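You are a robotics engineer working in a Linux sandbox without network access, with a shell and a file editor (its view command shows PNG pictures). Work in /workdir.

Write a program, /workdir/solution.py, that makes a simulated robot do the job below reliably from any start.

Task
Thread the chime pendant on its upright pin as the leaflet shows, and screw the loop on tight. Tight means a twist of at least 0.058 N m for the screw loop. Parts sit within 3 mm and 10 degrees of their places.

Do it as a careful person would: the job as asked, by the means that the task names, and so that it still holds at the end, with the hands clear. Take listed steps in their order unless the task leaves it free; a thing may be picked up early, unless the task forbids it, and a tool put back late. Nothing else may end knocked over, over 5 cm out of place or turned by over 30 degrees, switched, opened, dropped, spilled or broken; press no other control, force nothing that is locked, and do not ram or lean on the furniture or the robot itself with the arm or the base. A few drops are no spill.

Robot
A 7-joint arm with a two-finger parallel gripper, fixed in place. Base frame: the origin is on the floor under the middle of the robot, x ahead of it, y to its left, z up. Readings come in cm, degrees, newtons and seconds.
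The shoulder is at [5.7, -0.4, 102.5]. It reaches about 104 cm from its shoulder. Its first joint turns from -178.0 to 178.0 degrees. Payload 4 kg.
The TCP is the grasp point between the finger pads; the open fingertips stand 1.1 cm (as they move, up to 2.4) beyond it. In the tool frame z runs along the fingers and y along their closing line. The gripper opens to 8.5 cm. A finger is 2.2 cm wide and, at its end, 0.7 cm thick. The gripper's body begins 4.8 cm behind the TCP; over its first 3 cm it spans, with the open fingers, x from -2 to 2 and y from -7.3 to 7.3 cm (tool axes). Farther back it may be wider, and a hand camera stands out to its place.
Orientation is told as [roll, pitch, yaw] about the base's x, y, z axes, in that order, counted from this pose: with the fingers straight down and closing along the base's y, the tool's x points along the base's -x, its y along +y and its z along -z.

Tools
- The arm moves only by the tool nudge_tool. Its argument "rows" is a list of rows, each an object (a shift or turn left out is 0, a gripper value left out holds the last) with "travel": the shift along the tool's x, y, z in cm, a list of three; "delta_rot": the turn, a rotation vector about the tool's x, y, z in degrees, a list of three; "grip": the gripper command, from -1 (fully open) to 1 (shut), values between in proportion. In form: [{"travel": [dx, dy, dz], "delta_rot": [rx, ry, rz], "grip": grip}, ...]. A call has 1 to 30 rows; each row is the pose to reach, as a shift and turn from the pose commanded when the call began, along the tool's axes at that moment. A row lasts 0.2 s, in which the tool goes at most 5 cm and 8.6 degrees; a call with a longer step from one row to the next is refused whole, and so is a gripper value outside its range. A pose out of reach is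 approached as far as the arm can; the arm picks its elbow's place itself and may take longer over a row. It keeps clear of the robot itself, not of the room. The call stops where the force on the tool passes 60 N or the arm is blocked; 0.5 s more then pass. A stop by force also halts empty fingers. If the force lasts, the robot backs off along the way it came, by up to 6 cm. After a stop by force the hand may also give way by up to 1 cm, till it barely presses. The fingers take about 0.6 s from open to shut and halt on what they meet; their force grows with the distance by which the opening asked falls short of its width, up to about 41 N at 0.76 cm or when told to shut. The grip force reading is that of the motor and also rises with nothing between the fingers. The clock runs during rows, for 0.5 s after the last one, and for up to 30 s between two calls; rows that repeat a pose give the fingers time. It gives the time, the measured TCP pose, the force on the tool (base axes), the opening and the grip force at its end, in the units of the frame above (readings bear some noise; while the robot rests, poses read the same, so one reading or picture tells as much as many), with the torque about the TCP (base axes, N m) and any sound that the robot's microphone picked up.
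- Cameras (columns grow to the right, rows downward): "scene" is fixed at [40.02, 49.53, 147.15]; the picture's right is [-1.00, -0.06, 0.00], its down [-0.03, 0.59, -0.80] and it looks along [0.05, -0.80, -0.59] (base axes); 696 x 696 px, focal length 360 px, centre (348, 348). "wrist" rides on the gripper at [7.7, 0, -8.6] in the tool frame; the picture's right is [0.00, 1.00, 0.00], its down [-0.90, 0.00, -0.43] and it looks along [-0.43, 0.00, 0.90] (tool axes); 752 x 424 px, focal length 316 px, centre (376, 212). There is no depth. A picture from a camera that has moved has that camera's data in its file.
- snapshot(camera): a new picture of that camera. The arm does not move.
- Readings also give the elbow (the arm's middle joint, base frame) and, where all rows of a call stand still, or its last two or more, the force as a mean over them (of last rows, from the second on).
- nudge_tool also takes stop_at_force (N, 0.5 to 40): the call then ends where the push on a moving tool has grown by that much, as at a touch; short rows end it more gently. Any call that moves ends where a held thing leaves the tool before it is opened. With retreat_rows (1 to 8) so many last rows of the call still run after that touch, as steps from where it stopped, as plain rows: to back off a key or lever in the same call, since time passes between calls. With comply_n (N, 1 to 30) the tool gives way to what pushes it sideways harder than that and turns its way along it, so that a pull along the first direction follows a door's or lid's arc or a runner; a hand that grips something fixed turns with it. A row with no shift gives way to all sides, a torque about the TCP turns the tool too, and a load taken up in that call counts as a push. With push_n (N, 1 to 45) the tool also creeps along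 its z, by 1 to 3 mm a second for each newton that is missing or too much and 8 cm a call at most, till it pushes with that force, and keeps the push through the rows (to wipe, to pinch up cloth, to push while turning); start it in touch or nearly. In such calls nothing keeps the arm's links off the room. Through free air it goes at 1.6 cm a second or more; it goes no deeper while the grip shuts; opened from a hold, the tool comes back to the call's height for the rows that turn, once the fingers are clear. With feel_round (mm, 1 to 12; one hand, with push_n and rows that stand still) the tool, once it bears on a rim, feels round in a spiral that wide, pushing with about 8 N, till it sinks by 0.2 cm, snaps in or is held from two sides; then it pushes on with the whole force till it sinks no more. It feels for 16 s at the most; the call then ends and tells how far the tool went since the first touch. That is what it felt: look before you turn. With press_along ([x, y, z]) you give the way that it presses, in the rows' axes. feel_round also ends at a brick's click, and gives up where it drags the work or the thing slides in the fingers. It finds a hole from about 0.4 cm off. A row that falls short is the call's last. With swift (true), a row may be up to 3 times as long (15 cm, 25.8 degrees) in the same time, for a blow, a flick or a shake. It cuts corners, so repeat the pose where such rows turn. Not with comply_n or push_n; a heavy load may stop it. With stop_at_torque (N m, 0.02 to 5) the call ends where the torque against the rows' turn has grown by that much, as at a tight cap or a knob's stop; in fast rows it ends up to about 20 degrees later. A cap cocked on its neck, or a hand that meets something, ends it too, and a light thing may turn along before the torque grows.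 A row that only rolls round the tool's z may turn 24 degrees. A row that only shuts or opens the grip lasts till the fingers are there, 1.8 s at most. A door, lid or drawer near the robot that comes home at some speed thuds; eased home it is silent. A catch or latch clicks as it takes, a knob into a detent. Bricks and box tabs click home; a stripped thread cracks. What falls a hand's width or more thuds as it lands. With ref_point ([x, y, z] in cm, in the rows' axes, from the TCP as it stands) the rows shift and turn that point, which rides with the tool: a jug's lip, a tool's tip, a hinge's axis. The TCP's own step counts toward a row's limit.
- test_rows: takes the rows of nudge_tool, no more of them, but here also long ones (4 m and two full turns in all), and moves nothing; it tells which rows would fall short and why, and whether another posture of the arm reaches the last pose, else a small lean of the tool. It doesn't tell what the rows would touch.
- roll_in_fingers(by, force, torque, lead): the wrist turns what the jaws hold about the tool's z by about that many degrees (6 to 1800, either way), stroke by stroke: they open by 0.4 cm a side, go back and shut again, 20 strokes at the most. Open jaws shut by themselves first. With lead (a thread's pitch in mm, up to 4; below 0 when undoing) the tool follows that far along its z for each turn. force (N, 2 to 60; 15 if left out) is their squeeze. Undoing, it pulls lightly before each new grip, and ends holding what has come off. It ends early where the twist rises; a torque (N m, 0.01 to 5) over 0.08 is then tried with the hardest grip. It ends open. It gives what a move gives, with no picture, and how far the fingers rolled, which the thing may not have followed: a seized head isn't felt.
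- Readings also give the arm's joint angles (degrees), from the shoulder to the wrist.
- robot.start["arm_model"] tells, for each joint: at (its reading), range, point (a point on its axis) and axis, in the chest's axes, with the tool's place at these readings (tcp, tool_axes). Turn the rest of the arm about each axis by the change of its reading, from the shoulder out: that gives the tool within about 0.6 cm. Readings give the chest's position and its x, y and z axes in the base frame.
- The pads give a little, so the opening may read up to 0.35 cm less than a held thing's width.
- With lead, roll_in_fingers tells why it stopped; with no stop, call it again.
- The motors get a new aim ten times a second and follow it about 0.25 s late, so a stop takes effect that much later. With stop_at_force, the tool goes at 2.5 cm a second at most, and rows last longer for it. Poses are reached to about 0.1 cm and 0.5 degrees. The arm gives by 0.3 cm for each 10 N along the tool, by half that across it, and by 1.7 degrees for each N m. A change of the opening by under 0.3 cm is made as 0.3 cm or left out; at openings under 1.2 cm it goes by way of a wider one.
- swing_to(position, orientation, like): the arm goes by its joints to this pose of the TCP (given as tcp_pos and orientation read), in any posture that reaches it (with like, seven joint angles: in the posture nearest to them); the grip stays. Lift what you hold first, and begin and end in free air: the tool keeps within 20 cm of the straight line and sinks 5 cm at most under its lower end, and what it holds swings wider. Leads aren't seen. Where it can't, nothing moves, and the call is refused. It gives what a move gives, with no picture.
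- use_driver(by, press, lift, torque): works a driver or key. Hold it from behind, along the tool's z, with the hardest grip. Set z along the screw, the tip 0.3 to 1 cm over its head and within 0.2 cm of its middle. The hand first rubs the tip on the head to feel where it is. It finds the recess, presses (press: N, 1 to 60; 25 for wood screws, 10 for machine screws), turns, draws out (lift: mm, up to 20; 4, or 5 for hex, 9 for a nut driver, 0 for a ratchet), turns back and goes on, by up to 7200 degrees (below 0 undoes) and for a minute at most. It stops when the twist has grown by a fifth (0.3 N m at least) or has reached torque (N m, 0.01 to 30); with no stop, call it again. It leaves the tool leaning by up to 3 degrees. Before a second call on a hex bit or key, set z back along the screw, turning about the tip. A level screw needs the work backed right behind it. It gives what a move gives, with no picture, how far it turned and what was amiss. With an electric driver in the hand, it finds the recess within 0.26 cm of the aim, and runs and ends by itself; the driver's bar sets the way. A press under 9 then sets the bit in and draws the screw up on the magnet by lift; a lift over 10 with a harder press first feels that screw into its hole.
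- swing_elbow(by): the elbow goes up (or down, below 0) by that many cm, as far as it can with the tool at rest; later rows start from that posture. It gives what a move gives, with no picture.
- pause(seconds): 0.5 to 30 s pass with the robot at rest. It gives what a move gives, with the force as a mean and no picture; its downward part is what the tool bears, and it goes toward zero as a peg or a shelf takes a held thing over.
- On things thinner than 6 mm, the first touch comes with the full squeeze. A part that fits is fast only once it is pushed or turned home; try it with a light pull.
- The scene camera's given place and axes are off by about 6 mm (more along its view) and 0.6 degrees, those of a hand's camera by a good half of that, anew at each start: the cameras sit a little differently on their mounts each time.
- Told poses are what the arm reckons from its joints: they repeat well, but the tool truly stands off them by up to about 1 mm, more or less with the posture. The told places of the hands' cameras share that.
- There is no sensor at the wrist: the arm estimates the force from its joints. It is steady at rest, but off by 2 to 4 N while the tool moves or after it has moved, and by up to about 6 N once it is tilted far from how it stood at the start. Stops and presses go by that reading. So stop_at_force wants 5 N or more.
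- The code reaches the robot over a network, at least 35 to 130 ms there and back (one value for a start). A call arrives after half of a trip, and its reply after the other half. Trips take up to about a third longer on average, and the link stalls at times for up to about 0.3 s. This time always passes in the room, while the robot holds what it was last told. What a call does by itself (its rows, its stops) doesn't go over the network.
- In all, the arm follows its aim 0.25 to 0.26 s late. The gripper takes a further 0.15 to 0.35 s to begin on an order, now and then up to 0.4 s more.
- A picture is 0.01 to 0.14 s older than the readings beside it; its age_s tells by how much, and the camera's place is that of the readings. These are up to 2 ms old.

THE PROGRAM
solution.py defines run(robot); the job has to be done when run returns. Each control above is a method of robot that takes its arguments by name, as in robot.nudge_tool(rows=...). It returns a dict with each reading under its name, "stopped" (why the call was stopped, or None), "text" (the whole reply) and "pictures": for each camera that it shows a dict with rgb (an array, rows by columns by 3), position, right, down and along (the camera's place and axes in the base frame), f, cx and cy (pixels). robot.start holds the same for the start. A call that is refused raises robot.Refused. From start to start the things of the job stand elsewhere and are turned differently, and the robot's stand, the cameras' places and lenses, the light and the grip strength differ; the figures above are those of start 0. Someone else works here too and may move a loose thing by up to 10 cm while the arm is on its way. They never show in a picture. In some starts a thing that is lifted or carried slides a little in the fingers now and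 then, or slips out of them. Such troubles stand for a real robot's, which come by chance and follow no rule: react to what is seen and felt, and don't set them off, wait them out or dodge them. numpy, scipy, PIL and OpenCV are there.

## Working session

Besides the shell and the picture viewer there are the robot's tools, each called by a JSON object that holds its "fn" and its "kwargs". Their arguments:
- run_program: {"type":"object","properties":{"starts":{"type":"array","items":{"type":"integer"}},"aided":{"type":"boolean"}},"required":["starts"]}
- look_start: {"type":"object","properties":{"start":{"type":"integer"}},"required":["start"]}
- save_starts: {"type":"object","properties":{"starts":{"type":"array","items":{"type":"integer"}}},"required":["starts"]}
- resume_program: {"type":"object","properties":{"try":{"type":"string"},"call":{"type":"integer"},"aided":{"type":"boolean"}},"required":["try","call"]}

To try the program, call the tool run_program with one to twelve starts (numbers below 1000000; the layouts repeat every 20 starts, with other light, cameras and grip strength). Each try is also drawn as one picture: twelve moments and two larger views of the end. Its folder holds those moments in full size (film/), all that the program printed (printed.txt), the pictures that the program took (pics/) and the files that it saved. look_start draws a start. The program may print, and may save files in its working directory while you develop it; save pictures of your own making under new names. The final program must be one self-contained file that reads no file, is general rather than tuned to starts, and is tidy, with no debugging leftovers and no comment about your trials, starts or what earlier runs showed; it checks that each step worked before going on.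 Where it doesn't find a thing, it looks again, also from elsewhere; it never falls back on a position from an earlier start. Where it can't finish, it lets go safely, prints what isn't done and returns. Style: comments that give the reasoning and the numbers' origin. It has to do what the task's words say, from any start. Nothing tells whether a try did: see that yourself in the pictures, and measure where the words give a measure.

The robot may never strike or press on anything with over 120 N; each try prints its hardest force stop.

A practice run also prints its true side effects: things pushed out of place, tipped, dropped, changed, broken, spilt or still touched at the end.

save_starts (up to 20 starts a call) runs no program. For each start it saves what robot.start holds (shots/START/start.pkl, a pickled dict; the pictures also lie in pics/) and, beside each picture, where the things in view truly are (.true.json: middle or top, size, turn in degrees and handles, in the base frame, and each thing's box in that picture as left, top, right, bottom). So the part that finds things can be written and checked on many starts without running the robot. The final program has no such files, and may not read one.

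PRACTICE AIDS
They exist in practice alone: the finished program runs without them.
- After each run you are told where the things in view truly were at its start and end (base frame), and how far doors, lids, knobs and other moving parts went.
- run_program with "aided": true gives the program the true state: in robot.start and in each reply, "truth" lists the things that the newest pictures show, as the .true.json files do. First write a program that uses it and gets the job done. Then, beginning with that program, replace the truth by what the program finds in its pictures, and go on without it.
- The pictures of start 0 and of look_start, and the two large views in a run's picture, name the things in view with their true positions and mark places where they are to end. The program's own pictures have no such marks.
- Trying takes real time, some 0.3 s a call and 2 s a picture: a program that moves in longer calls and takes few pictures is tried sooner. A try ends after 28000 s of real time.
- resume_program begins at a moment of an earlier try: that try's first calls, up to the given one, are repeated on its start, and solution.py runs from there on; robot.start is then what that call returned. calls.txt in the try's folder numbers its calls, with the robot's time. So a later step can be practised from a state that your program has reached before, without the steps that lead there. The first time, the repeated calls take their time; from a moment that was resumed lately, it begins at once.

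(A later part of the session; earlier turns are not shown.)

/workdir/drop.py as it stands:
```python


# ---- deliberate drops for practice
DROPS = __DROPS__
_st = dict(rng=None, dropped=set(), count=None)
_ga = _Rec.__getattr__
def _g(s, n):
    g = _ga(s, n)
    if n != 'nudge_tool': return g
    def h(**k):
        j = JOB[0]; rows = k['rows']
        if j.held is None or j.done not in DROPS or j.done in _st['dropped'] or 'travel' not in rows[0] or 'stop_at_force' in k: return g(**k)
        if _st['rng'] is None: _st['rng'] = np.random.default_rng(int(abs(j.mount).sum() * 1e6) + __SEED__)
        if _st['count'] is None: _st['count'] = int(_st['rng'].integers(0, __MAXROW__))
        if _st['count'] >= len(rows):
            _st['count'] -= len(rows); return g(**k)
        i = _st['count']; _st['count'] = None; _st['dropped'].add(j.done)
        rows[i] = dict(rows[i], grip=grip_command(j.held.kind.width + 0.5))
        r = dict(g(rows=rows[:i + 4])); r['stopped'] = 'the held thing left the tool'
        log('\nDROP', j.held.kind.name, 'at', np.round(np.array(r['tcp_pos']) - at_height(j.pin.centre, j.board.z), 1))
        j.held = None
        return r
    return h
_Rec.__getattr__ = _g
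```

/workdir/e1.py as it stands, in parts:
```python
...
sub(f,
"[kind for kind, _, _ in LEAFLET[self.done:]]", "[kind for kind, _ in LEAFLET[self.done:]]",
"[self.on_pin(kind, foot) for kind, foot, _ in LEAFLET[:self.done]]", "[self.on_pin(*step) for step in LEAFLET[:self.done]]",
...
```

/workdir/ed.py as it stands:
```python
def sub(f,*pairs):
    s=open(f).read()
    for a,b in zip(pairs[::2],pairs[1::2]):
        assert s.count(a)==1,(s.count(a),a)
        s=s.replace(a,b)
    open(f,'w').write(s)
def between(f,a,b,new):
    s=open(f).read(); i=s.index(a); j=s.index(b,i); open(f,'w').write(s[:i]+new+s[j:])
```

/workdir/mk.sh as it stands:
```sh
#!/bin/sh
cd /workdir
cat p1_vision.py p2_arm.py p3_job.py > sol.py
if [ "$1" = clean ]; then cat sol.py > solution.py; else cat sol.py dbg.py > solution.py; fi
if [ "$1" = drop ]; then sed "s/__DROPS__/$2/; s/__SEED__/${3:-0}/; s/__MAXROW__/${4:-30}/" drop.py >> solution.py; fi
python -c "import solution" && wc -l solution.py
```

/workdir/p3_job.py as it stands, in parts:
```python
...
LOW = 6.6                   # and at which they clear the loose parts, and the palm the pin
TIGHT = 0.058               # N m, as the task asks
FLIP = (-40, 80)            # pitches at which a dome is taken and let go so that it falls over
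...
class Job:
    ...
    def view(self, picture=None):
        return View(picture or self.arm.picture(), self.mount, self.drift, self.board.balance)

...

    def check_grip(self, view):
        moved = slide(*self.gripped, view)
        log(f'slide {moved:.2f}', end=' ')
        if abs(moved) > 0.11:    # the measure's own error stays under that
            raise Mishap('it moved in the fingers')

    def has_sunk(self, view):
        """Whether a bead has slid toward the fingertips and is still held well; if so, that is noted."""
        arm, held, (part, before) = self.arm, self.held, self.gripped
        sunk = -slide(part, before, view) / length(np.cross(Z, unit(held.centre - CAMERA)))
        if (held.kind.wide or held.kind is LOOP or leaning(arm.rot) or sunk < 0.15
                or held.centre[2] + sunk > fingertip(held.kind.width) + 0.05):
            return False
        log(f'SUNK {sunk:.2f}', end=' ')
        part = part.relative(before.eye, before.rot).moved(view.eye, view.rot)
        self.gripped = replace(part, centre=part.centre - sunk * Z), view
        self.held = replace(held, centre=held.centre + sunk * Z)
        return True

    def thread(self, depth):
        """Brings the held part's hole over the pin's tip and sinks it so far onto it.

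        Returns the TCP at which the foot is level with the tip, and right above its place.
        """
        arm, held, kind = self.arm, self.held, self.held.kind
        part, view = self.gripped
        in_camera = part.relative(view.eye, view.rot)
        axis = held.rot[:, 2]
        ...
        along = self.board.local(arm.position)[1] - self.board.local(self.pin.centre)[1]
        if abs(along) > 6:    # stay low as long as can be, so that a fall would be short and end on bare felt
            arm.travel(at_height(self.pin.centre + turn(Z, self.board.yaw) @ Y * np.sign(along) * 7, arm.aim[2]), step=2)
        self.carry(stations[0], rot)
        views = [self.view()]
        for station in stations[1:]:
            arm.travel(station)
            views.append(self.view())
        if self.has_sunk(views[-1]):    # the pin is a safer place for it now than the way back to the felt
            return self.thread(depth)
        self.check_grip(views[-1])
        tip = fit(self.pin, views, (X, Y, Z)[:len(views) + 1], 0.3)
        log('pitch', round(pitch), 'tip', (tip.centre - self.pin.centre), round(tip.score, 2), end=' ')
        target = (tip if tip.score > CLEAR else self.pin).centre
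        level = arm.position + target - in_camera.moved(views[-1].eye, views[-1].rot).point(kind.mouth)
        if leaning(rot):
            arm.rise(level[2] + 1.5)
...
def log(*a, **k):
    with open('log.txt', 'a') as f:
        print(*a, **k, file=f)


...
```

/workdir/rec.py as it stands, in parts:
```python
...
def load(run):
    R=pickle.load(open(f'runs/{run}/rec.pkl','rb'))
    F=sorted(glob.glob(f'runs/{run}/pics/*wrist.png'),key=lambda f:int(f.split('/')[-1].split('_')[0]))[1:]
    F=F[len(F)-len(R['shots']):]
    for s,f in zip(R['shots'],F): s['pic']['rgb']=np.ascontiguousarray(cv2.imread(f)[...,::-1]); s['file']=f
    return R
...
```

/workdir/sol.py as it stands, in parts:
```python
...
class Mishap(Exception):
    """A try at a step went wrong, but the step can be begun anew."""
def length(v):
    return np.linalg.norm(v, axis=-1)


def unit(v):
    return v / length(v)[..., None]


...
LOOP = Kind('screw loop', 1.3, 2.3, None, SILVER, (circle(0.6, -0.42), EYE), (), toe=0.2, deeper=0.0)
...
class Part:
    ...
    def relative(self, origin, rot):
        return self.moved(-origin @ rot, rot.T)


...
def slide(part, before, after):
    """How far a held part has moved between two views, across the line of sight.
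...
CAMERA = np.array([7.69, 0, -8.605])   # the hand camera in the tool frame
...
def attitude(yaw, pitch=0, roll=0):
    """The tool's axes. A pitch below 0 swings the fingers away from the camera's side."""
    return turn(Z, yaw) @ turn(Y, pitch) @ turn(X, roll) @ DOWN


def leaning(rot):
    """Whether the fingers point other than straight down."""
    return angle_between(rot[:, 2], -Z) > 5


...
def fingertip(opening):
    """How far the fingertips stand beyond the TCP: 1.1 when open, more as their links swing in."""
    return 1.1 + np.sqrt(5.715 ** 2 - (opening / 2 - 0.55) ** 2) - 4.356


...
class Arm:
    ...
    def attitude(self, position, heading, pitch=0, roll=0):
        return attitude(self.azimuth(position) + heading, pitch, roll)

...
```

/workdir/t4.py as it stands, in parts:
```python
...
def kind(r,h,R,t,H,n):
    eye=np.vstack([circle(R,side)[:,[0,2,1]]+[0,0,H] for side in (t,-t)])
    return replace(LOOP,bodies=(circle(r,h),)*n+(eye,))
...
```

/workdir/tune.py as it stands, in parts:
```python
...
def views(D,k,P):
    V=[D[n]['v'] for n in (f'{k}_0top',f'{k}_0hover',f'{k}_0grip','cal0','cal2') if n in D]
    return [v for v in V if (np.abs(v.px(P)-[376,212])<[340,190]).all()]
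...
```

```bash
cd /workdir && cat u17.py; python - <<'EOF'
import pickle,numpy as np
from sol import *
np.set_printoptions(suppress=True,precision=2,linewidth=220)
R=pickle.load(open('runs/037_start59/rec.pkl','rb'))
for i,(n,w,k,r) in enumerate(R['calls'][52:70]):
    if 'tcp_pos' not in r: print(i+53,n,w); continue
    p=np.array(r['tcp_pos']); M=attitude(*r['orientation'][::-1])
    print(i+53,n,w[:30],p,r['width'],r['grip_force'],[((t['centre']-p)@M) for t in r.get('truth') or [] if t['name'].startswith('turq')])
EOF
ls runs/037_start59/pics | tail -80 | head -5; ls runs/037_start59/pics | wc -l
```

```text
from rec import *
import sol,sys,os
from sol import *
from multiprocessing import Pool
def curve(part,before,after):
    border = cv2.convexHull(np.int32(np.round(outline(part, before)[0])))
    mask = cv2.dilate(cv2.fillConvexPoly(np.zeros(before.rgb.shape[:2], np.uint8), border, 1), np.ones((3, 3)))
    pixels = np.argwhere(mask)[:, ::-1]
    pattern = before.edges(part.kind.tint, pixels[None])[0]
    strong = np.argsort(-length(pattern))[:len(pixels) // 3]
    sight, distance = unit(part.centre - before.eye), length(part.centre - before.eye)
    points = before.eye + before.ray(pixels[strong]) * distance
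    across = unit(np.cross(sight, before.rot[:, 0]))
    steps = lattice(([1, 0], 1.0, 0.02), ([0, 1], 0.4, 0.2))
    moved = before.pixel(points + (steps @ [across, sight])[:, None])
    sc=(after.edges(part.kind.tint, moved) * pattern[strong]).sum((1, 2))/(pattern[strong]**2).sum()
    return steps[::5,0],sc.reshape(-1,5).max(1)
def one(run):
    cv2.setNumThreads(1)
    try: R=load(run)
    except Exception: return []
    if R.get('board') is None: return []
    out=[];g=None
    V=lambda s:View(s['pic'],R['mount'],R['drift'],R['board'][2])
    for s in R['shots']:
        if s['step'] is None or s['step']>11 or 'rgb' not in s['pic']: continue
        kind=LEAFLET[s['step']][0]; L=s['last']; rot=attitude(*L['orientation'][::-1])
        if s['name'].startswith('picture<view<pick'):
            g=None
            if abs(L['width']-kind.width)<.11 and L['grip_force']>8 and not leaning(rot):
                v=V(s); p=Part(kind,np.array(L['tcp_pos'])+rot@[0,0,fingertip(kind.width)+kind.toe-kind.height/2],np.eye(3))
                if kind is not LOOP: p=fit(p,[v],(X,Y),.3)
                g=(p,v,s)
        elif g and (s['name'].startswith('picture<view<thread') or s['name'].startswith('picture<view<slide_down')) and not leaning(rot):
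            p,v,s0=g; x,c=curve(p,v,V(s)); c2=None
            if kind is LAPIS: c2=curve(replace(p,kind=replace(kind,tint=(0,-1,1))),v,V(s))[1]
            out.append((run,s0['call'],s['call'],s['step'],x,c,c2,s0['file'],s['file']))
    return out
if __name__=='__main__':
    runs=[r for r in sorted(os.listdir('runs')) if r>='017' and os.path.exists(f'runs/{r}/rec.pkl')]
    with Pool(8) as P: A=sum(P.map(one,runs),[])
    pickle.dump(A,open('slides.pkl','wb')); print(len(runs),len(A))
    for run,c0,c1,st,x,c,c2,*_ in A:
        b=x[c.argmax()]
        if abs(b)>.11:
            near=np.abs(x)<.11
            print(run,c1,st,f'{b:.2f} best {c.max():.2f} near {c[near].max():.2f} at {x[near][c[near].argmax()]:.2f} ratio {c[near].max()/c.max():.2f}', '' if c2 is None else f'| {x[c2.argmax()]:.2f} {c2.max():.2f} far {c2[np.abs(x)>.3].max():.2f}')
    for st in range(12):
        q=[(c[np.abs(x)<.11].max(),c[np.abs(x)>.3].max()/c[np.abs(x)<.11].max()) for _,_,_,s,x,c,*_ in A if s==st and abs(x[c.argmax()])<.11]
        q=np.array(q); print(st,len(q),'near min/med',q[:,0].min().round(2),np.median(q[:,0]).round(2),'far/near max, 95%',q[:,1].max().round(2),np.percentile(q[:,1],95).round(2))
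53 nudge_tool move<_m<travel<approach<pick<a [ 60.8  -28.44 106.37] 2.66 0.1 []
54 nudge_tool move<_m<travel<approach<pick<a [ 60.81 -28.47  97.57] 2.66 0.1 []
55 snapshot picture<view<pick<add<run2
56 nudge_tool move<_m<travel<pick<add<run2 [ 60.89 -28.48  95.69] 2.66 0.1 [array([-0.  , -0.01,  3.29])]
57 nudge_tool move<_m<feel<pick<add<run2 [ 60.87 -28.48  94.1 ] 2.66 0.0 [array([-0.03, -0.01,  1.7 ])]
58 nudge_tool grip<pick<add<run2 [ 60.87 -28.48  94.12] 1.44 16.5 [array([-0.03, -0.01,  1.72])]
59 snapshot picture<view<pick<add<run2
60 nudge_tool move<_m<travel<lift<thread<add [ 60.91 -28.45  95.3 ] 1.44 16.8 [array([ 0.01, -0.05,  1.7 ])]
61 nudge_tool move<_m<travel<rise<withdraw<l [ 60.87 -28.43  97.74] 1.44 16.5 [array([-0.03, -0.06,  1.74])]
62 nudge_tool move<_m<travel<thread<add<run2 [ 60.47 -16.96  97.81] 1.44 16.9 [array([-0.03, -0.03,  1.71])]
63 nudge_tool move<_m<travel<rise<approach<c [ 60.47 -16.96 106.33] 1.44 16.1 [array([-0.03, -0.03,  1.53])]
64 nudge_tool move<_m<travel<approach<carry< [ 60.47  -9.96 106.35] 1.44 16.1 [array([ 0.04, -0.04,  1.45])]
65 nudge_tool move<_m<travel<approach<carry< [ 60.48  -9.97 106.15] 1.44 16.3 [array([ 0.03, -0.03,  1.45])]
66 snapshot picture<view<thread<add<run2
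67 nudge_tool move<_m<travel<lift<put_down<r [ 60.46  -9.97 107.31] 1.44 16.4 [array([ 0.03, -0.05,  1.51])]
68 nudge_tool move<_m<travel<approach<carry< [ 62.34   7.09 106.29] 1.44 16.2 [array([ 0.09, -0.05,  1.49])]
69 nudge_tool move<_m<travel<approach<carry< [62.36  7.08 95.17] 1.44 16.0 [array([ 0.08, -0.03,  1.47])]
70 nudge_tool move<_m<feel<put_down<recover< [62.32  7.06 94.55] 1.44 16.7 [array([ 0.06, -0.07,  1.45])]
402_wrist.json
402_wrist.png
404_wrist.json
404_wrist.png
406_wrist.json
172
```

```bash
cd /workdir && sed -i 's/for kind, _, _/for kind, _/' u19.py && python u19.py | cut -c1-200
```

```text
018_start12 112 4 ilt band 2s:-0.0,-0.0 4s:0.0,0.0 6s:LOST
018_start9 132 4 ilt band 2s:-0.0,-0.0 4s:0.0,0.3 6s:-0.1,0.3 8s:-0.0,0.3 10s:-0.1,0.3 12s:-0.1,0.3 16s:-0.1,0.2
018_start9 208 8 pis bead 2s:-0.0,-0.0 4s:0.0,-0.0 7s:-0.1,-0.0 8s:-0.1,-0.0 10s:-0.1,0.1 11s:-0.1,0.0 13s:-0.1,0.0 14s:-0.1,-0.0
021_start17 115 1 d spacer 2s:-0.0,0.0 3s:-0.0,0.1 4s:-0.0,0.1 6s:0.0,0.2
022_start12 80 2 me (cup) 2s:0.0,0.1 3s:0.0,0.1 5s:0.0,0.1 6s:LOST
022_start12 114 2 me (cup) 2s:0.1,0.0 3s:0.1,0.1 5s:0.0,0.0 10s:0.0,0.1 14s:0.0,0.1 16s:LOST
022_start28 131 4 ilt band 2s:-0.0,0.1 3s:-0.0,0.1 5s:-0.0,0.1 7s:0.0,0.0 9s:0.0,0.0 11s:-0.0,0.1 13s:0.0,0.1
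022_start28 179 6 d spacer 2s:0.1,0.0 3s:-0.0,0.1 5s:0.0,0.0 6s:0.1,0.0 10s:0.1,-0.0 11s:0.1,0.0 12s:0.1,0.0
022_start28 203 7 ise bead 2s:-0.0,-0.0 3s:0.0,0.0 5s:0.0,0.0 7s:0.1,0.0 10s:0.0,-0.0 12s:0.0,-0.0
022_start3 174 6 d spacer 2s:LOST
022_start30 125 4 ilt band 2s:0.0,0.1 3s:0.0,0.1 5s:-0.1,0.0 7s:-0.0,0.1 9s:0.0,0.5 11s:0.0,0.5 13s:0.0,0.4 15s:-0.0,0.5
022_start30 308 8 pis bead 2s:-0.0,0.1 3s:0.0,0.1 5s:0.1,-0.0 6s:0.0,0.2 9s:0.0,0.2 10s:0.1,0.2 12s:0.1,0.2 14s:0.0,0.3
022_start35 103 3 ime ball 2s:-0.1,0.0 3s:0.0,0.0 5s:-0.0,-0.0 7s:-0.0,0.0 10s:LOST
023_start43 146 5 me (cap) 2s:0.0,0.1 3s:0.0,-0.0 4s:-0.0,0.0 6s:-0.1,0.1 10s:-0.0,-0.0 12s:0.1,0.0 13s:0.1,-0.0 14s:0.1,0.0
023_start43 200 7 ise bead 2s:0.0,-0.0 3s:-0.1,-0.1 5s:-0.1,0.0 7s:-0.0,-0.0 10s:0.1,-0.0 12s:0.1,-0.0 13s:0.0,-0.0 14s:0.1,-0.1
023_start43 273 10 ian bead 2s:-0.0,0.1 3s:-0.1,0.0 5s:-0.0,-0.0 7s:-0.1,0.1 10s:0.0,0.2 11s:-0.0,0.2 13s:-0.0,0.3 16s:0.0,0.2
023_start44 290 11 rew loop 2s:-0.0,0.1 3s:-0.0,0.0 4s:0.0,0.3 9s:0.1,0.3 11s:0.1,0.4 13s:0.1,0.4 15s:0.1,0.4
024_start16 77 2 me (cup) 2s:-0.0,0.1 3s:0.0,0.1 4s:0.0,-0.0 6s:0.0,0.0 9s:-0.0,0.2 10s:-0.0,0.3 13s:0.1,0.3 15s:0.0,0.2
024_start17 158 4 ilt band 2s:0.0,-0.0 3s:0.0,-0.1 5s:0.0,-0.0 7s:0.0,0.2 9s:0.0,0.1 11s:0.0,0.2 14s:0.0,0.1 15s:0.0,0.2
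024_start42 57 1 d spacer 2s:-0.0,0.0 3s:0.0,0.0 4s:-0.0,0.2 6s:0.0,0.2 10s:0.0,0.2 11s:-0.0,0.2 12s:-0.0,0.2 14s:-0.0,0.2
024_start42 103 3 ime ball 2s:0.1,-0.0 3s:0.0,-0.0 5s:LOST
024_start43 157 4 ilt band 2s:0.0,0.1 3s:0.1,0.1 5s:0.0,0.0 7s:0.1,0.1 9s:0.1,0.0 11s:0.1,0.1
024_start43 199 5 me (cap) 2s:0.0,-0.0 3s:0.0,0.0 4s:0.0,0.1 6s:-0.0,0.1 9s:0.1,0.0 11s:0.0,0.1
025_start16 78 2 me (cup) 2s:0.0,0.0 3s:LOST
025_start43 79 2 me (cup) 2s:-0.0,0.1 3s:0.0,0.0 4s:-0.0,-0.0 6s:-0.0,0.0 9s:0.1,0.0 11s:0.0,0.0 12s:0.0,0.0 14s:0.0,-0.0
025_start43 128 4 ilt band 2s:LOST
025_start43 154 4 ilt band 2s:0.1,0.0 3s:0.1,0.1 5s:0.1,0.3 7s:0.1,0.4 9s:0.2,0.3 11s:0.2,0.4 14s:0.1,0.4 16s:0.1,0.3
026_start16 56 1 d spacer 2s:-0.0,0.0 3s:-0.0,0.0 4s:-0.0,0.1 6s:-0.0,0.1 8s:LOST
026_start17 81 2 me (cup) 2s:-0.0,0.0 3s:0.0,0.1 4s:0.0,0.0 6s:0.1,0.0 9s:0.0,0.0 10s:0.2,0.0
026_start42 160 4 ilt band 2s:0.1,0.5 4s:0.1,0.5 6s:0.0,0.5 8s:0.1,0.5
026_start43 81 2 me (cup) 2s:-0.0,0.1 3s:0.0,0.0 4s:LOST
026_start43 184 4 ilt band 2s:0.0,-0.0 4s:0.0,-0.0 7s:0.1,0.1 9s:0.1,0.1
027_start46 61 2 me (cup) 2s:-0.0,0.0 3s:0.0,-0.0 4s:0.0,0.0 6s:LOST
027_start46 315 5 me (cap) 2s:-0.0,-0.0 3s:-0.0,0.0 5s:-0.0,0.0 8s:0.1,-0.0 11s:0.1,0.0 13s:0.1,0.0
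027_start47 153 2 me (cup) 1s:LOST
027_start47 330 5 me (cap) 2s:0.0,0.1 3s:-0.0,0.0 4s:0.0,0.0 5s:LOST
027_start47 437 6 d spacer 2s:-0.1,-0.0 3s:-0.1,0.0 4s:-0.0,-0.0 6s:-0.0,-0.0 7s:LOST
028_start46 104 0 ian bead 2s:0.0,-0.0 3s:0.0,-0.0 5s:-0.0,0.0 8s:0.2,-0.1 12s:0.2,-0.1 13s:0.2,0.0 14s:0.2,-0.0 16s:0.2,-0.0
029_start47 260 2 me (cup) 2s:0.0,-0.0 3s:0.0,0.0 4s:-0.0,0.0 6s:-0.1,-0.0 9s:-0.0,0.1 10s:LOST
029_start47 341 2 me (cup) 2s:-0.0,-0.0 3s:-0.1,-0.0 4s:-0.0,0.0 6s:LOST
033_start50 191 2 me (cup) 2s:-0.0,0.0 3s:0.0,0.0 5s:-0.1,-0.0 10s:-0.0,0.2 12s:-0.0,0.1
033_start51 377 5 me (cap) 2s:LOST
033_start51 412 5 me (cap) 2s:LOST
033_start52 257 4 ilt band 2s:-0.1,0.0 3s:-0.0,0.1 4s:-0.1,0.0 6s:-0.0,0.5 8s:0.0,0.5 10s:-0.1,0.6 13s:-0.0,0.5 14s:-0.0,0.5
033_start52 351 5 me (cap) 2s:-0.0,-0.0 3s:-0.0,0.0 4s:-0.0,0.1 6s:-0.0,0.1 10s:-0.1,0.1 14s:-0.0,0.1 17s:-0.1,0.1 18s:-0.1,0.2
033_start52 405 6 d spacer 2s:0.0,0.1 3s:0.1,0.1 5s:-0.0,0.1 7s:-0.0,0.0 9s:LOST
033_start53 376 4 ilt band 2s:LOST
033_start53 686 8 pis bead 2s:0.1,0.0 3s:0.1,0.0 5s:0.0,-0.0 9s:0.1,0.0 13s:0.2,-0.0 15s:0.2,-0.1
034_start54 179 6 d spacer 2s:0.0,0.1 3s:0.0,0.1 5s:0.0,0.1 6s:LOST
034_start54 277 6 d spacer 2s:-0.0,0.1 3s:LOST
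034_start57 54 1 d spacer 2s:0.0,0.1 3s:0.0,0.1 4s:-0.0,0.1 6s:0.0,0.0 9s:0.0,0.2 10s:0.0,0.2 12s:0.1,0.1 15s:-0.0,0.1
034_start58 251 9 d spacer 2s:0.0,0.1 3s:0.0,0.0 5s:0.0,0.1 7s:0.0,-0.0 10s:LOST
034_start59 177 6 d spacer 2s:0.0,0.0 3s:0.0,0.1 5s:0.0,0.0 7s:0.0,0.0 9s:LOST
037_start59 33 6 d spacer 2s:-0.0,0.1 3s:0.0,0.0 5s:0.0,-0.0 6s:0.0,0.1 10s:0.1,-0.1 11s:0.1,-0.1 12s:0.0,-0.1 14s:0.1,-0.1
037_start59 58 7 ise bead 2s:0.0,-0.0 3s:-0.0,0.0 5s:-0.0,-0.0 7s:-0.0,-0.2 10s:0.1,-0.3 11s:0.1,-0.3 13s:0.1,-0.2 16s:0.1,-0.2
{0: 78, 1: 70, 2: 68, 3: 60, 4: 73, 5: 50, 6: 49, 7: 38, 8: 41, 9: 36, 10: 33, 11: 29}
```

```bash
cd /workdir && cat > e4.py <<'EOF'
from ed import *
f='p3_job.py'
between(f,"    def check_grip(self","    def thread(self",
'''    def check_grip(self, view):
        log(f'slide {slide(*self.gripped, view):.2f}', end=' ')
        if abs(slide(*self.gripped, view)) > STILL:
            raise Mishap('it moved in the fingers')

    def follow_slide(self, view):
        """Whether a bead has slid along upright fingers and is still held well; if so, its new place is noted."""
        held, (part, before) = self.held, self.gripped
        moved = slide(part, before, view)
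        sunk = -moved / length(np.cross(Z, unit(held.centre - CAMERA)))    # the camera sees that way aslant
        if (abs(moved) <= STILL or held.kind.wide or held.kind is LOOP or leaning(self.arm.rot)
                or not 1 < held.centre[2] + sunk < fingertip(held.kind.width) + 0.05):
            return False
        log(f'SUNK {sunk:.2f}', end=' ')
        part = part.relative(before.eye, before.rot).moved(view.eye, view.rot)
        self.gripped = replace(part, centre=part.centre - sunk * Z), view
        self.held = replace(held, centre=held.centre + sunk * Z)
        return True

''')
sub(f,"if self.has_sunk(views[-1]):","if self.follow_slide(views[-1]):",
"TIGHT = 0.058 ","STILL = 0.11                # the error with which a slide in the fingers is measured\nTIGHT = 0.058 ")
EOF
python e4.py; ./mk.sh
```

```text
1453 solution.py
```

{"fn": "run_program", "kwargs": {"starts": [54,57,58,59,105,16], "aided": true}}

```text
start 54: the program ran to its end; ended at 855 s after 479 calls; force stops 0; side effects: none; picture: runs/038_start54/film.png
truly, at the start (base frame, cm): carnelian bead middle [45.0, 3.0, 92.3], turned -90.0 degrees; fluted spacer middle [45.0, -13.0, 92.1], turned -90.0 degrees; pierced dome middle [54.5, 5.0, 92.6], turned -90.0 degrees; chime ball middle [45.0, 13.5, 92.6], turned -90.0 degrees; gilt band middle [54.5, 13.5, 92.3], turned -90.0 degrees; pierced dome middle [54.5, -15.0, 92.6], turned -90.0 degrees; lapis bead middle [45.0, 8.2, 92.3], turned -90.0 degrees; carnelian bead middle [56.7, -23.5, 92.3], turned -90.0 degrees; screw loop middle [44.3, -5.0, 93.0], turned -90.0 degrees; pendant pin middle [50.5, -5.0, 96.8], turned -90.0 degrees; medium doming die middle [71.0, 22.0, 92.6], turned -90.0 degrees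; bead board middle [50.5, -5.0, 91.4], turned -90.0 degrees; pendant leaflet middle [69.5, -4.2, 102.0], turned -90.0 degrees; medium ball punch middle [71.0, 41.6, 95.5], turned -90.0 degrees; small ball punch middle [71.0, 46.8, 95.3], turned -90.0 degrees
truly, at the end (base frame, cm): carnelian bead middle [50.5, -5.0, 93.6], turned -43.0 degrees; fluted spacer middle [50.5, -5.0, 94.3], turned -10.0 degrees; pierced dome middle [50.5, -5.1, 95.3], turned -21.0 degrees; chime ball middle [50.5, -5.0, 95.7], turned -42.0 degrees; gilt band middle [50.5, -5.0, 96.2], turned -42.0 degrees; pierced dome middle [50.5, -5.0, 97.0], turned -2.0 degrees; fluted spacer middle [50.5, -5.0, 98.0], turned -2.0 degrees; turquoise bead middle [50.5, -5.0, 98.8], turned -1.0 degrees; lapis bead middle [50.5, -5.0, 99.7], turned -50.0 degrees; fluted spacer middle [50.5, -5.0, 100.4], turned -12.0 degrees; carnelian bead middle [50.5, -5.0, 101.1], turned -16.0 degrees; screw loop middle [50.5, -5.0, 102.7], turned 99.0 degrees; bead board middle [50.5, -5.0, 91.4], turned -90.0 degrees; pendant leaflet middle [69.5, -4.2, 102.0], turned -90.0 degrees; medium doming die middle [71.0, 22.0, 92.6], turned -90.0 degrees; chain-nose pliers handle middle [88.6, 0.5, 90.4], turned to 0.0 degrees (shut 0.0, open 28.0)
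truly, parts that move: chain-nose pliers handle turns from 0 (shut) to 28 (open) degrees: 0 at the start, 0 to 0 on the way, 0 at the end
Step 3, pierced dome (cup): it moved in the fingers.
Step 6, pierced dome (cap): it moved in the fingers.
The pendant is threaded and its loop is tight.

start 57: the program ran to its end; ended at 777 s after 432 calls; force stops 0; side effects: none; picture: runs/038_start57/film.png
truly, at the start (base frame, cm): carnelian bead middle [45.0, 3.0, 92.3], turned -90.0 degrees; fluted spacer middle [45.0, -13.0, 92.1], turned -90.0 degrees; pierced dome middle [54.5, 5.0, 92.6], turned -90.0 degrees; chime ball middle [45.0, 13.5, 92.6], turned -90.0 degrees; gilt band middle [54.5, 13.5, 92.3], turned -90.0 degrees; pierced dome middle [54.5, -15.0, 92.6], turned -90.0 degrees; fluted spacer middle [45.0, -18.2, 92.1], turned -90.0 degrees; turquoise bead middle [50.9, -23.5, 92.4], turned -90.0 degrees; lapis bead middle [45.0, 8.2, 92.3], turned -90.0 degrees; fluted spacer middle [45.0, -23.5, 92.1], turned -90.0 degrees; carnelian bead middle [56.7, -23.5, 92.3], turned -90.0 degrees; screw loop middle [44.3, -5.0, 93.0], turned -90.0 degrees; pendant pin middle [50.5, -5.0, 96.8], turned -90.0 degrees; bead board middle [50.5, -5.0, 91.4], turned -90.0 degrees; binding wire spool middle [71.0, -27.5, 92.5], turned -90.0 degrees; pendant leaflet middle [69.5, -4.2, 102.0], turned -90.0 degrees
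truly, at the end (base frame, cm): fluted spacer middle [50.6, -5.0, 94.3], turned -10.0 degrees; pierced dome middle [50.6, -5.0, 95.3], turned -30.0 degrees; chime ball middle [50.5, -5.0, 95.7], turned -39.0 degrees; gilt band middle [50.6, -4.9, 96.2], turned -35.0 degrees; pierced dome middle [50.6, -5.0, 97.0], turned -9.0 degrees; fluted spacer middle [50.6, -5.0, 98.0], turned 3.0 degrees; turquoise bead middle [50.6, -5.0, 98.8], turned 0.0 degrees; lapis bead middle [50.6, -5.0, 99.7], turned -45.0 degrees; fluted spacer middle [50.6, -5.0, 100.4], turned -7.0 degrees; carnelian bead middle [50.6, -5.0, 101.1], turned -13.0 degrees; screw loop middle [50.5, -5.0, 102.7], turned 118.0 degrees; bead board middle [50.5, -5.0, 91.4], turned -90.0 degrees; pendant leaflet middle [69.5, -4.2, 102.0], turned -90.0 degrees; medium doming die middle [71.0, 22.0, 92.6], turned -90.0 degrees; chain-nose pliers handle middle [88.6, 0.5, 90.4], turned to 0.0 degrees (shut 0.0, open 28.0); blued steel bar middle [88.6, 5.8, 90.7], turned 89.0 degrees
truly, parts that move: chain-nose pliers handle turns from 0 (shut) to 28 (open) degrees: 0 at the start, 0 to 0 on the way, 0 at the end
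Step 5, gilt band: it moved in the fingers.
The pendant is threaded and its loop is tight.

start 58: the program ran to its end; ended at 803 s after 438 calls; force stops 0; side effects: none; picture: runs/038_start58/film.png
truly, at the start (base frame, cm): carnelian bead middle [55.0, -2.0, 92.3], turned -90.0 degrees; fluted spacer middle [55.0, -18.0, 92.1], turned -90.0 degrees; pierced dome middle [64.5, 0.0, 92.6], turned -90.0 degrees; chime ball middle [55.0, 8.5, 92.6], turned -90.0 degrees; gilt band middle [64.5, 8.5, 92.3], turned -90.0 degrees; pierced dome middle [64.5, -20.0, 92.6], turned -90.0 degrees; fluted spacer middle [55.0, -23.2, 92.1], turned -90.0 degrees; turquoise bead middle [60.9, -28.5, 92.4], turned -90.0 degrees; lapis bead middle [55.0, 3.2, 92.3], turned -90.0 degrees; fluted spacer middle [55.0, -28.5, 92.1], turned -90.0 degrees; screw loop middle [54.3, -10.0, 93.0], turned -90.0 degrees; pendant pin middle [60.5, -10.0, 96.8], turned -90.0 degrees; bead board middle [60.5, -10.0, 91.4], turned -90.0 degrees
truly, at the end (base frame, cm): carnelian bead middle [60.5, -10.0, 93.6], turned -26.0 degrees; fluted spacer middle [60.5, -10.0, 100.4], turned -24.0 degrees; pierced dome middle [60.5, -10.0, 95.3], turned -32.0 degrees; chime ball middle [60.5, -10.0, 95.7], turned -46.0 degrees; gilt band middle [60.5, -10.0, 96.2], turned -94.0 degrees; pierced dome middle [60.5, -10.0, 97.0], turned -16.0 degrees; turquoise bead middle [60.5, -10.0, 98.8], turned -7.0 degrees; lapis bead middle [60.5, -10.0, 99.7], turned -56.0 degrees; fluted spacer middle [60.5, -10.0, 98.0], turned -3.0 degrees; carnelian bead middle [60.5, -10.0, 101.1], turned -20.0 degrees; screw loop middle [60.5, -10.0, 102.7], turned 10.0 degrees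; bead board middle [60.5, -10.0, 91.4], turned -90.0 degrees; pendant leaflet middle [79.5, -9.2, 102.0], turned -90.0 degrees; medium doming die middle [81.0, 17.0, 92.6], turned -90.0 degrees; parts dish middle [80.5, -43.0, 90.9], turned -90.0 degrees; blued steel bar middle [98.6, 0.8, 90.7], turned 89.0 degrees
Step 5, gilt band: it slipped out of the fingers.
The pendant is threaded and its loop is tight.

start 59: the program ran to its end; ended at 776 s after 450 calls; force stops 0; side effects: none; picture: runs/038_start59/film.png
truly, at the start (base frame, cm): carnelian bead middle [55.0, -2.0, 92.3], turned -90.0 degrees; fluted spacer middle [55.0, -18.0, 92.1], turned -90.0 degrees; pierced dome middle [64.5, 0.0, 92.6], turned -90.0 degrees; gilt band middle [64.5, 8.5, 92.3], turned -90.0 degrees; pierced dome middle [64.5, -20.0, 92.6], turned -90.0 degrees; fluted spacer middle [55.0, -23.2, 92.1], turned -90.0 degrees; carnelian bead middle [66.7, -28.5, 92.3], turned -90.0 degrees; screw loop middle [54.3, -10.0, 93.0], turned -90.0 degrees; pendant pin middle [60.5, -10.0, 96.8], turned -90.0 degrees; bead board middle [60.5, -10.0, 91.4], turned -90.0 degrees
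truly, at the end (base frame, cm): fluted spacer middle [60.6, -10.1, 98.0], turned -13.0 degrees; pierced dome middle [60.6, -10.0, 95.3], turned -31.0 degrees; chime ball middle [60.5, -10.0, 95.7], turned -44.0 degrees; gilt band middle [60.6, -10.0, 96.2], turned -40.0 degrees; pierced dome middle [60.6, -10.0, 97.0], turned -14.0 degrees; turquoise bead middle [60.5, -10.1, 98.8], turned -6.0 degrees; lapis bead middle [60.6, -10.0, 99.7], turned -41.0 degrees; fluted spacer middle [60.6, -10.1, 100.4], turned -10.0 degrees; carnelian bead middle [60.6, -10.1, 101.1], turned -16.0 degrees; screw loop middle [60.5, -10.0, 102.7], turned 38.0 degrees; bead board middle [60.5, -10.0, 91.4], turned -90.0 degrees; pendant leaflet middle [79.5, -9.2, 102.0], turned -90.0 degrees; binding wire spool middle [81.0, -32.5, 92.5], turned -90.0 degrees; medium doming die middle [81.0, 17.0, 92.6], turned -90.0 degrees; hand file middle [88.0, -42.5, 91.1], turned -86.0 degrees; parts dish middle [80.5, -43.0, 90.9], turned -90.0 degrees
truly, parts that move: spark button slides from 0 (shut) to 5 (open) mm: -0 at the start, -0 to -0 on the way, -0 at the end; gas knob turns from 0 (shut) to 90 (open) degrees: 0 at the start, 0 to 0 on the way, 0 at the end
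The pendant is threaded and its loop is tight.

start 105: the program ran to its end; ended at 829 s after 449 calls; force stops 0; side effects: none; picture: runs/038_start105/film.png
truly, at the start (base frame, cm): carnelian bead middle [50.0, 13.0, 92.3], turned -90.0 degrees; fluted spacer middle [50.0, -3.0, 92.1], turned -90.0 degrees; pierced dome middle [59.5, 15.0, 92.6], turned -90.0 degrees; chime ball middle [50.0, 23.5, 92.6], turned -90.0 degrees; gilt band middle [59.5, 23.5, 92.3], turned -90.0 degrees; pierced dome middle [59.5, -5.0, 92.6], turned -90.0 degrees; fluted spacer middle [50.0, -8.2, 92.1], turned -90.0 degrees; turquoise bead middle [55.9, -13.5, 92.4], turned -90.0 degrees; lapis bead middle [50.0, 18.2, 92.3], turned -90.0 degrees; fluted spacer middle [50.0, -13.5, 92.1], turned -90.0 degrees; carnelian bead middle [61.7, -13.5, 92.3], turned -90.0 degrees; screw loop middle [49.3, 5.0, 93.0], turned -90.0 degrees; pendant pin middle [55.5, 5.0, 96.8], turned -90.0 degrees
truly, at the end (base frame, cm): fluted spacer middle [55.5, 5.0, 98.0], turned -7.0 degrees; pierced dome middle [55.5, 5.0, 95.3], turned -31.0 degrees; chime ball middle [55.5, 4.9, 95.7], turned -44.0 degrees; gilt band middle [55.6, 4.9, 96.2], turned -38.0 degrees; pierced dome middle [55.5, 5.0, 97.0], turned -10.0 degrees; turquoise bead middle [55.5, 4.9, 98.8], turned -6.0 degrees; lapis bead middle [55.5, 4.9, 99.7], turned -42.0 degrees; fluted spacer middle [55.5, 4.9, 100.4], turned -10.0 degrees; carnelian bead middle [55.5, 4.9, 101.1], turned -16.0 degrees; screw loop middle [55.5, 5.0, 102.7], turned 67.0 degrees; bead board middle [55.5, 5.0, 91.4], turned -90.0 degrees; pendant leaflet middle [74.5, 5.8, 102.0], turned -90.0 degrees; binding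 wire spool middle [76.0, -17.5, 92.5], turned -90.0 degrees; medium doming die middle [76.0, 32.0, 92.6], turned -90.0 degrees; silver ring middle [74.3, -26.3, 90.6], turned -90.0 degrees; silver ring middle [76.7, -26.3, 90.6], turned -90.0 degrees
The pendant is threaded and its loop is tight.

start 16: the program ran to its end; ended at 797 s after 434 calls; force stops 0; side effects: none; picture: runs/038_start16/film.png
truly, at the start (base frame, cm): carnelian bead middle [45.0, -2.0, 92.3], turned -90.0 degrees; fluted spacer middle [45.0, -18.0, 92.1], turned -90.0 degrees; pierced dome middle [54.5, 0.0, 92.6], turned -90.0 degrees; chime ball middle [45.0, 8.5, 92.6], turned -90.0 degrees; gilt band middle [54.5, 8.5, 92.3], turned -90.0 degrees; pierced dome middle [54.5, -20.0, 92.6], turned -90.0 degrees; fluted spacer middle [45.0, -23.2, 92.1], turned -90.0 degrees; turquoise bead middle [50.9, -28.5, 92.4], turned -90.0 degrees; lapis bead middle [45.0, 3.2, 92.3], turned -90.0 degrees; fluted spacer middle [45.0, -28.5, 92.1], turned -90.0 degrees; carnelian bead middle [56.7, -28.5, 92.3], turned -90.0 degrees; screw loop middle [44.3, -10.0, 93.0], turned -90.0 degrees; pendant pin middle [50.5, -10.0, 96.8], turned -90.0 degrees; bead board middle [50.5, -10.0, 91.4], turned -90.0 degrees; pendant leaflet middle [69.5, -9.2, 102.0], turned -90.0 degrees; medium doming die middle [71.0, 17.0, 92.6], turned -90.0 degrees
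truly, at the end (base frame, cm): carnelian bead middle [50.5, -10.0, 93.6], turned -25.0 degrees; fluted spacer middle [50.5, -10.0, 94.3], turned 0.0 degrees; pierced dome middle [50.6, -10.0, 95.3], turned -37.0 degrees; chime ball middle [50.5, -10.1, 95.7], turned -44.0 degrees; gilt band middle [50.6, -10.0, 96.2], turned -43.0 degrees; pierced dome middle [50.6, -10.0, 97.0], turned -11.0 degrees; fluted spacer middle [50.5, -10.0, 98.0], turned -4.0 degrees; turquoise bead middle [50.5, -10.0, 98.8], turned -5.0 degrees; lapis bead middle [50.5, -10.0, 99.7], turned -48.0 degrees; fluted spacer middle [50.5, -10.0, 100.4], turned -11.0 degrees; carnelian bead middle [50.5, -10.0, 101.1], turned -14.0 degrees; screw loop middle [50.5, -10.0, 102.7], turned 102.0 degrees; bead board middle [50.5, -10.0, 91.4], turned -90.0 degrees; pendant leaflet middle [69.5, -9.2, 102.0], turned -90.0 degrees; binding wire spool middle [71.0, -32.5, 92.5], turned -90.0 degrees; medium doming die middle [71.0, 17.0, 92.6], turned -90.0 degrees
truly, parts that move: spark button slides from 0 (shut) to 5 (open) mm: -0 at the start, -0 to -0 on the way, -0 at the end; sweeps drawer slides from 0 (shut) to 260 (open) mm: 0 at the start, 0 to 0 on the way, 0 at the end
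Step 12, screw loop: it is not where it was.
The pendant is threaded and its loop is tight.
```

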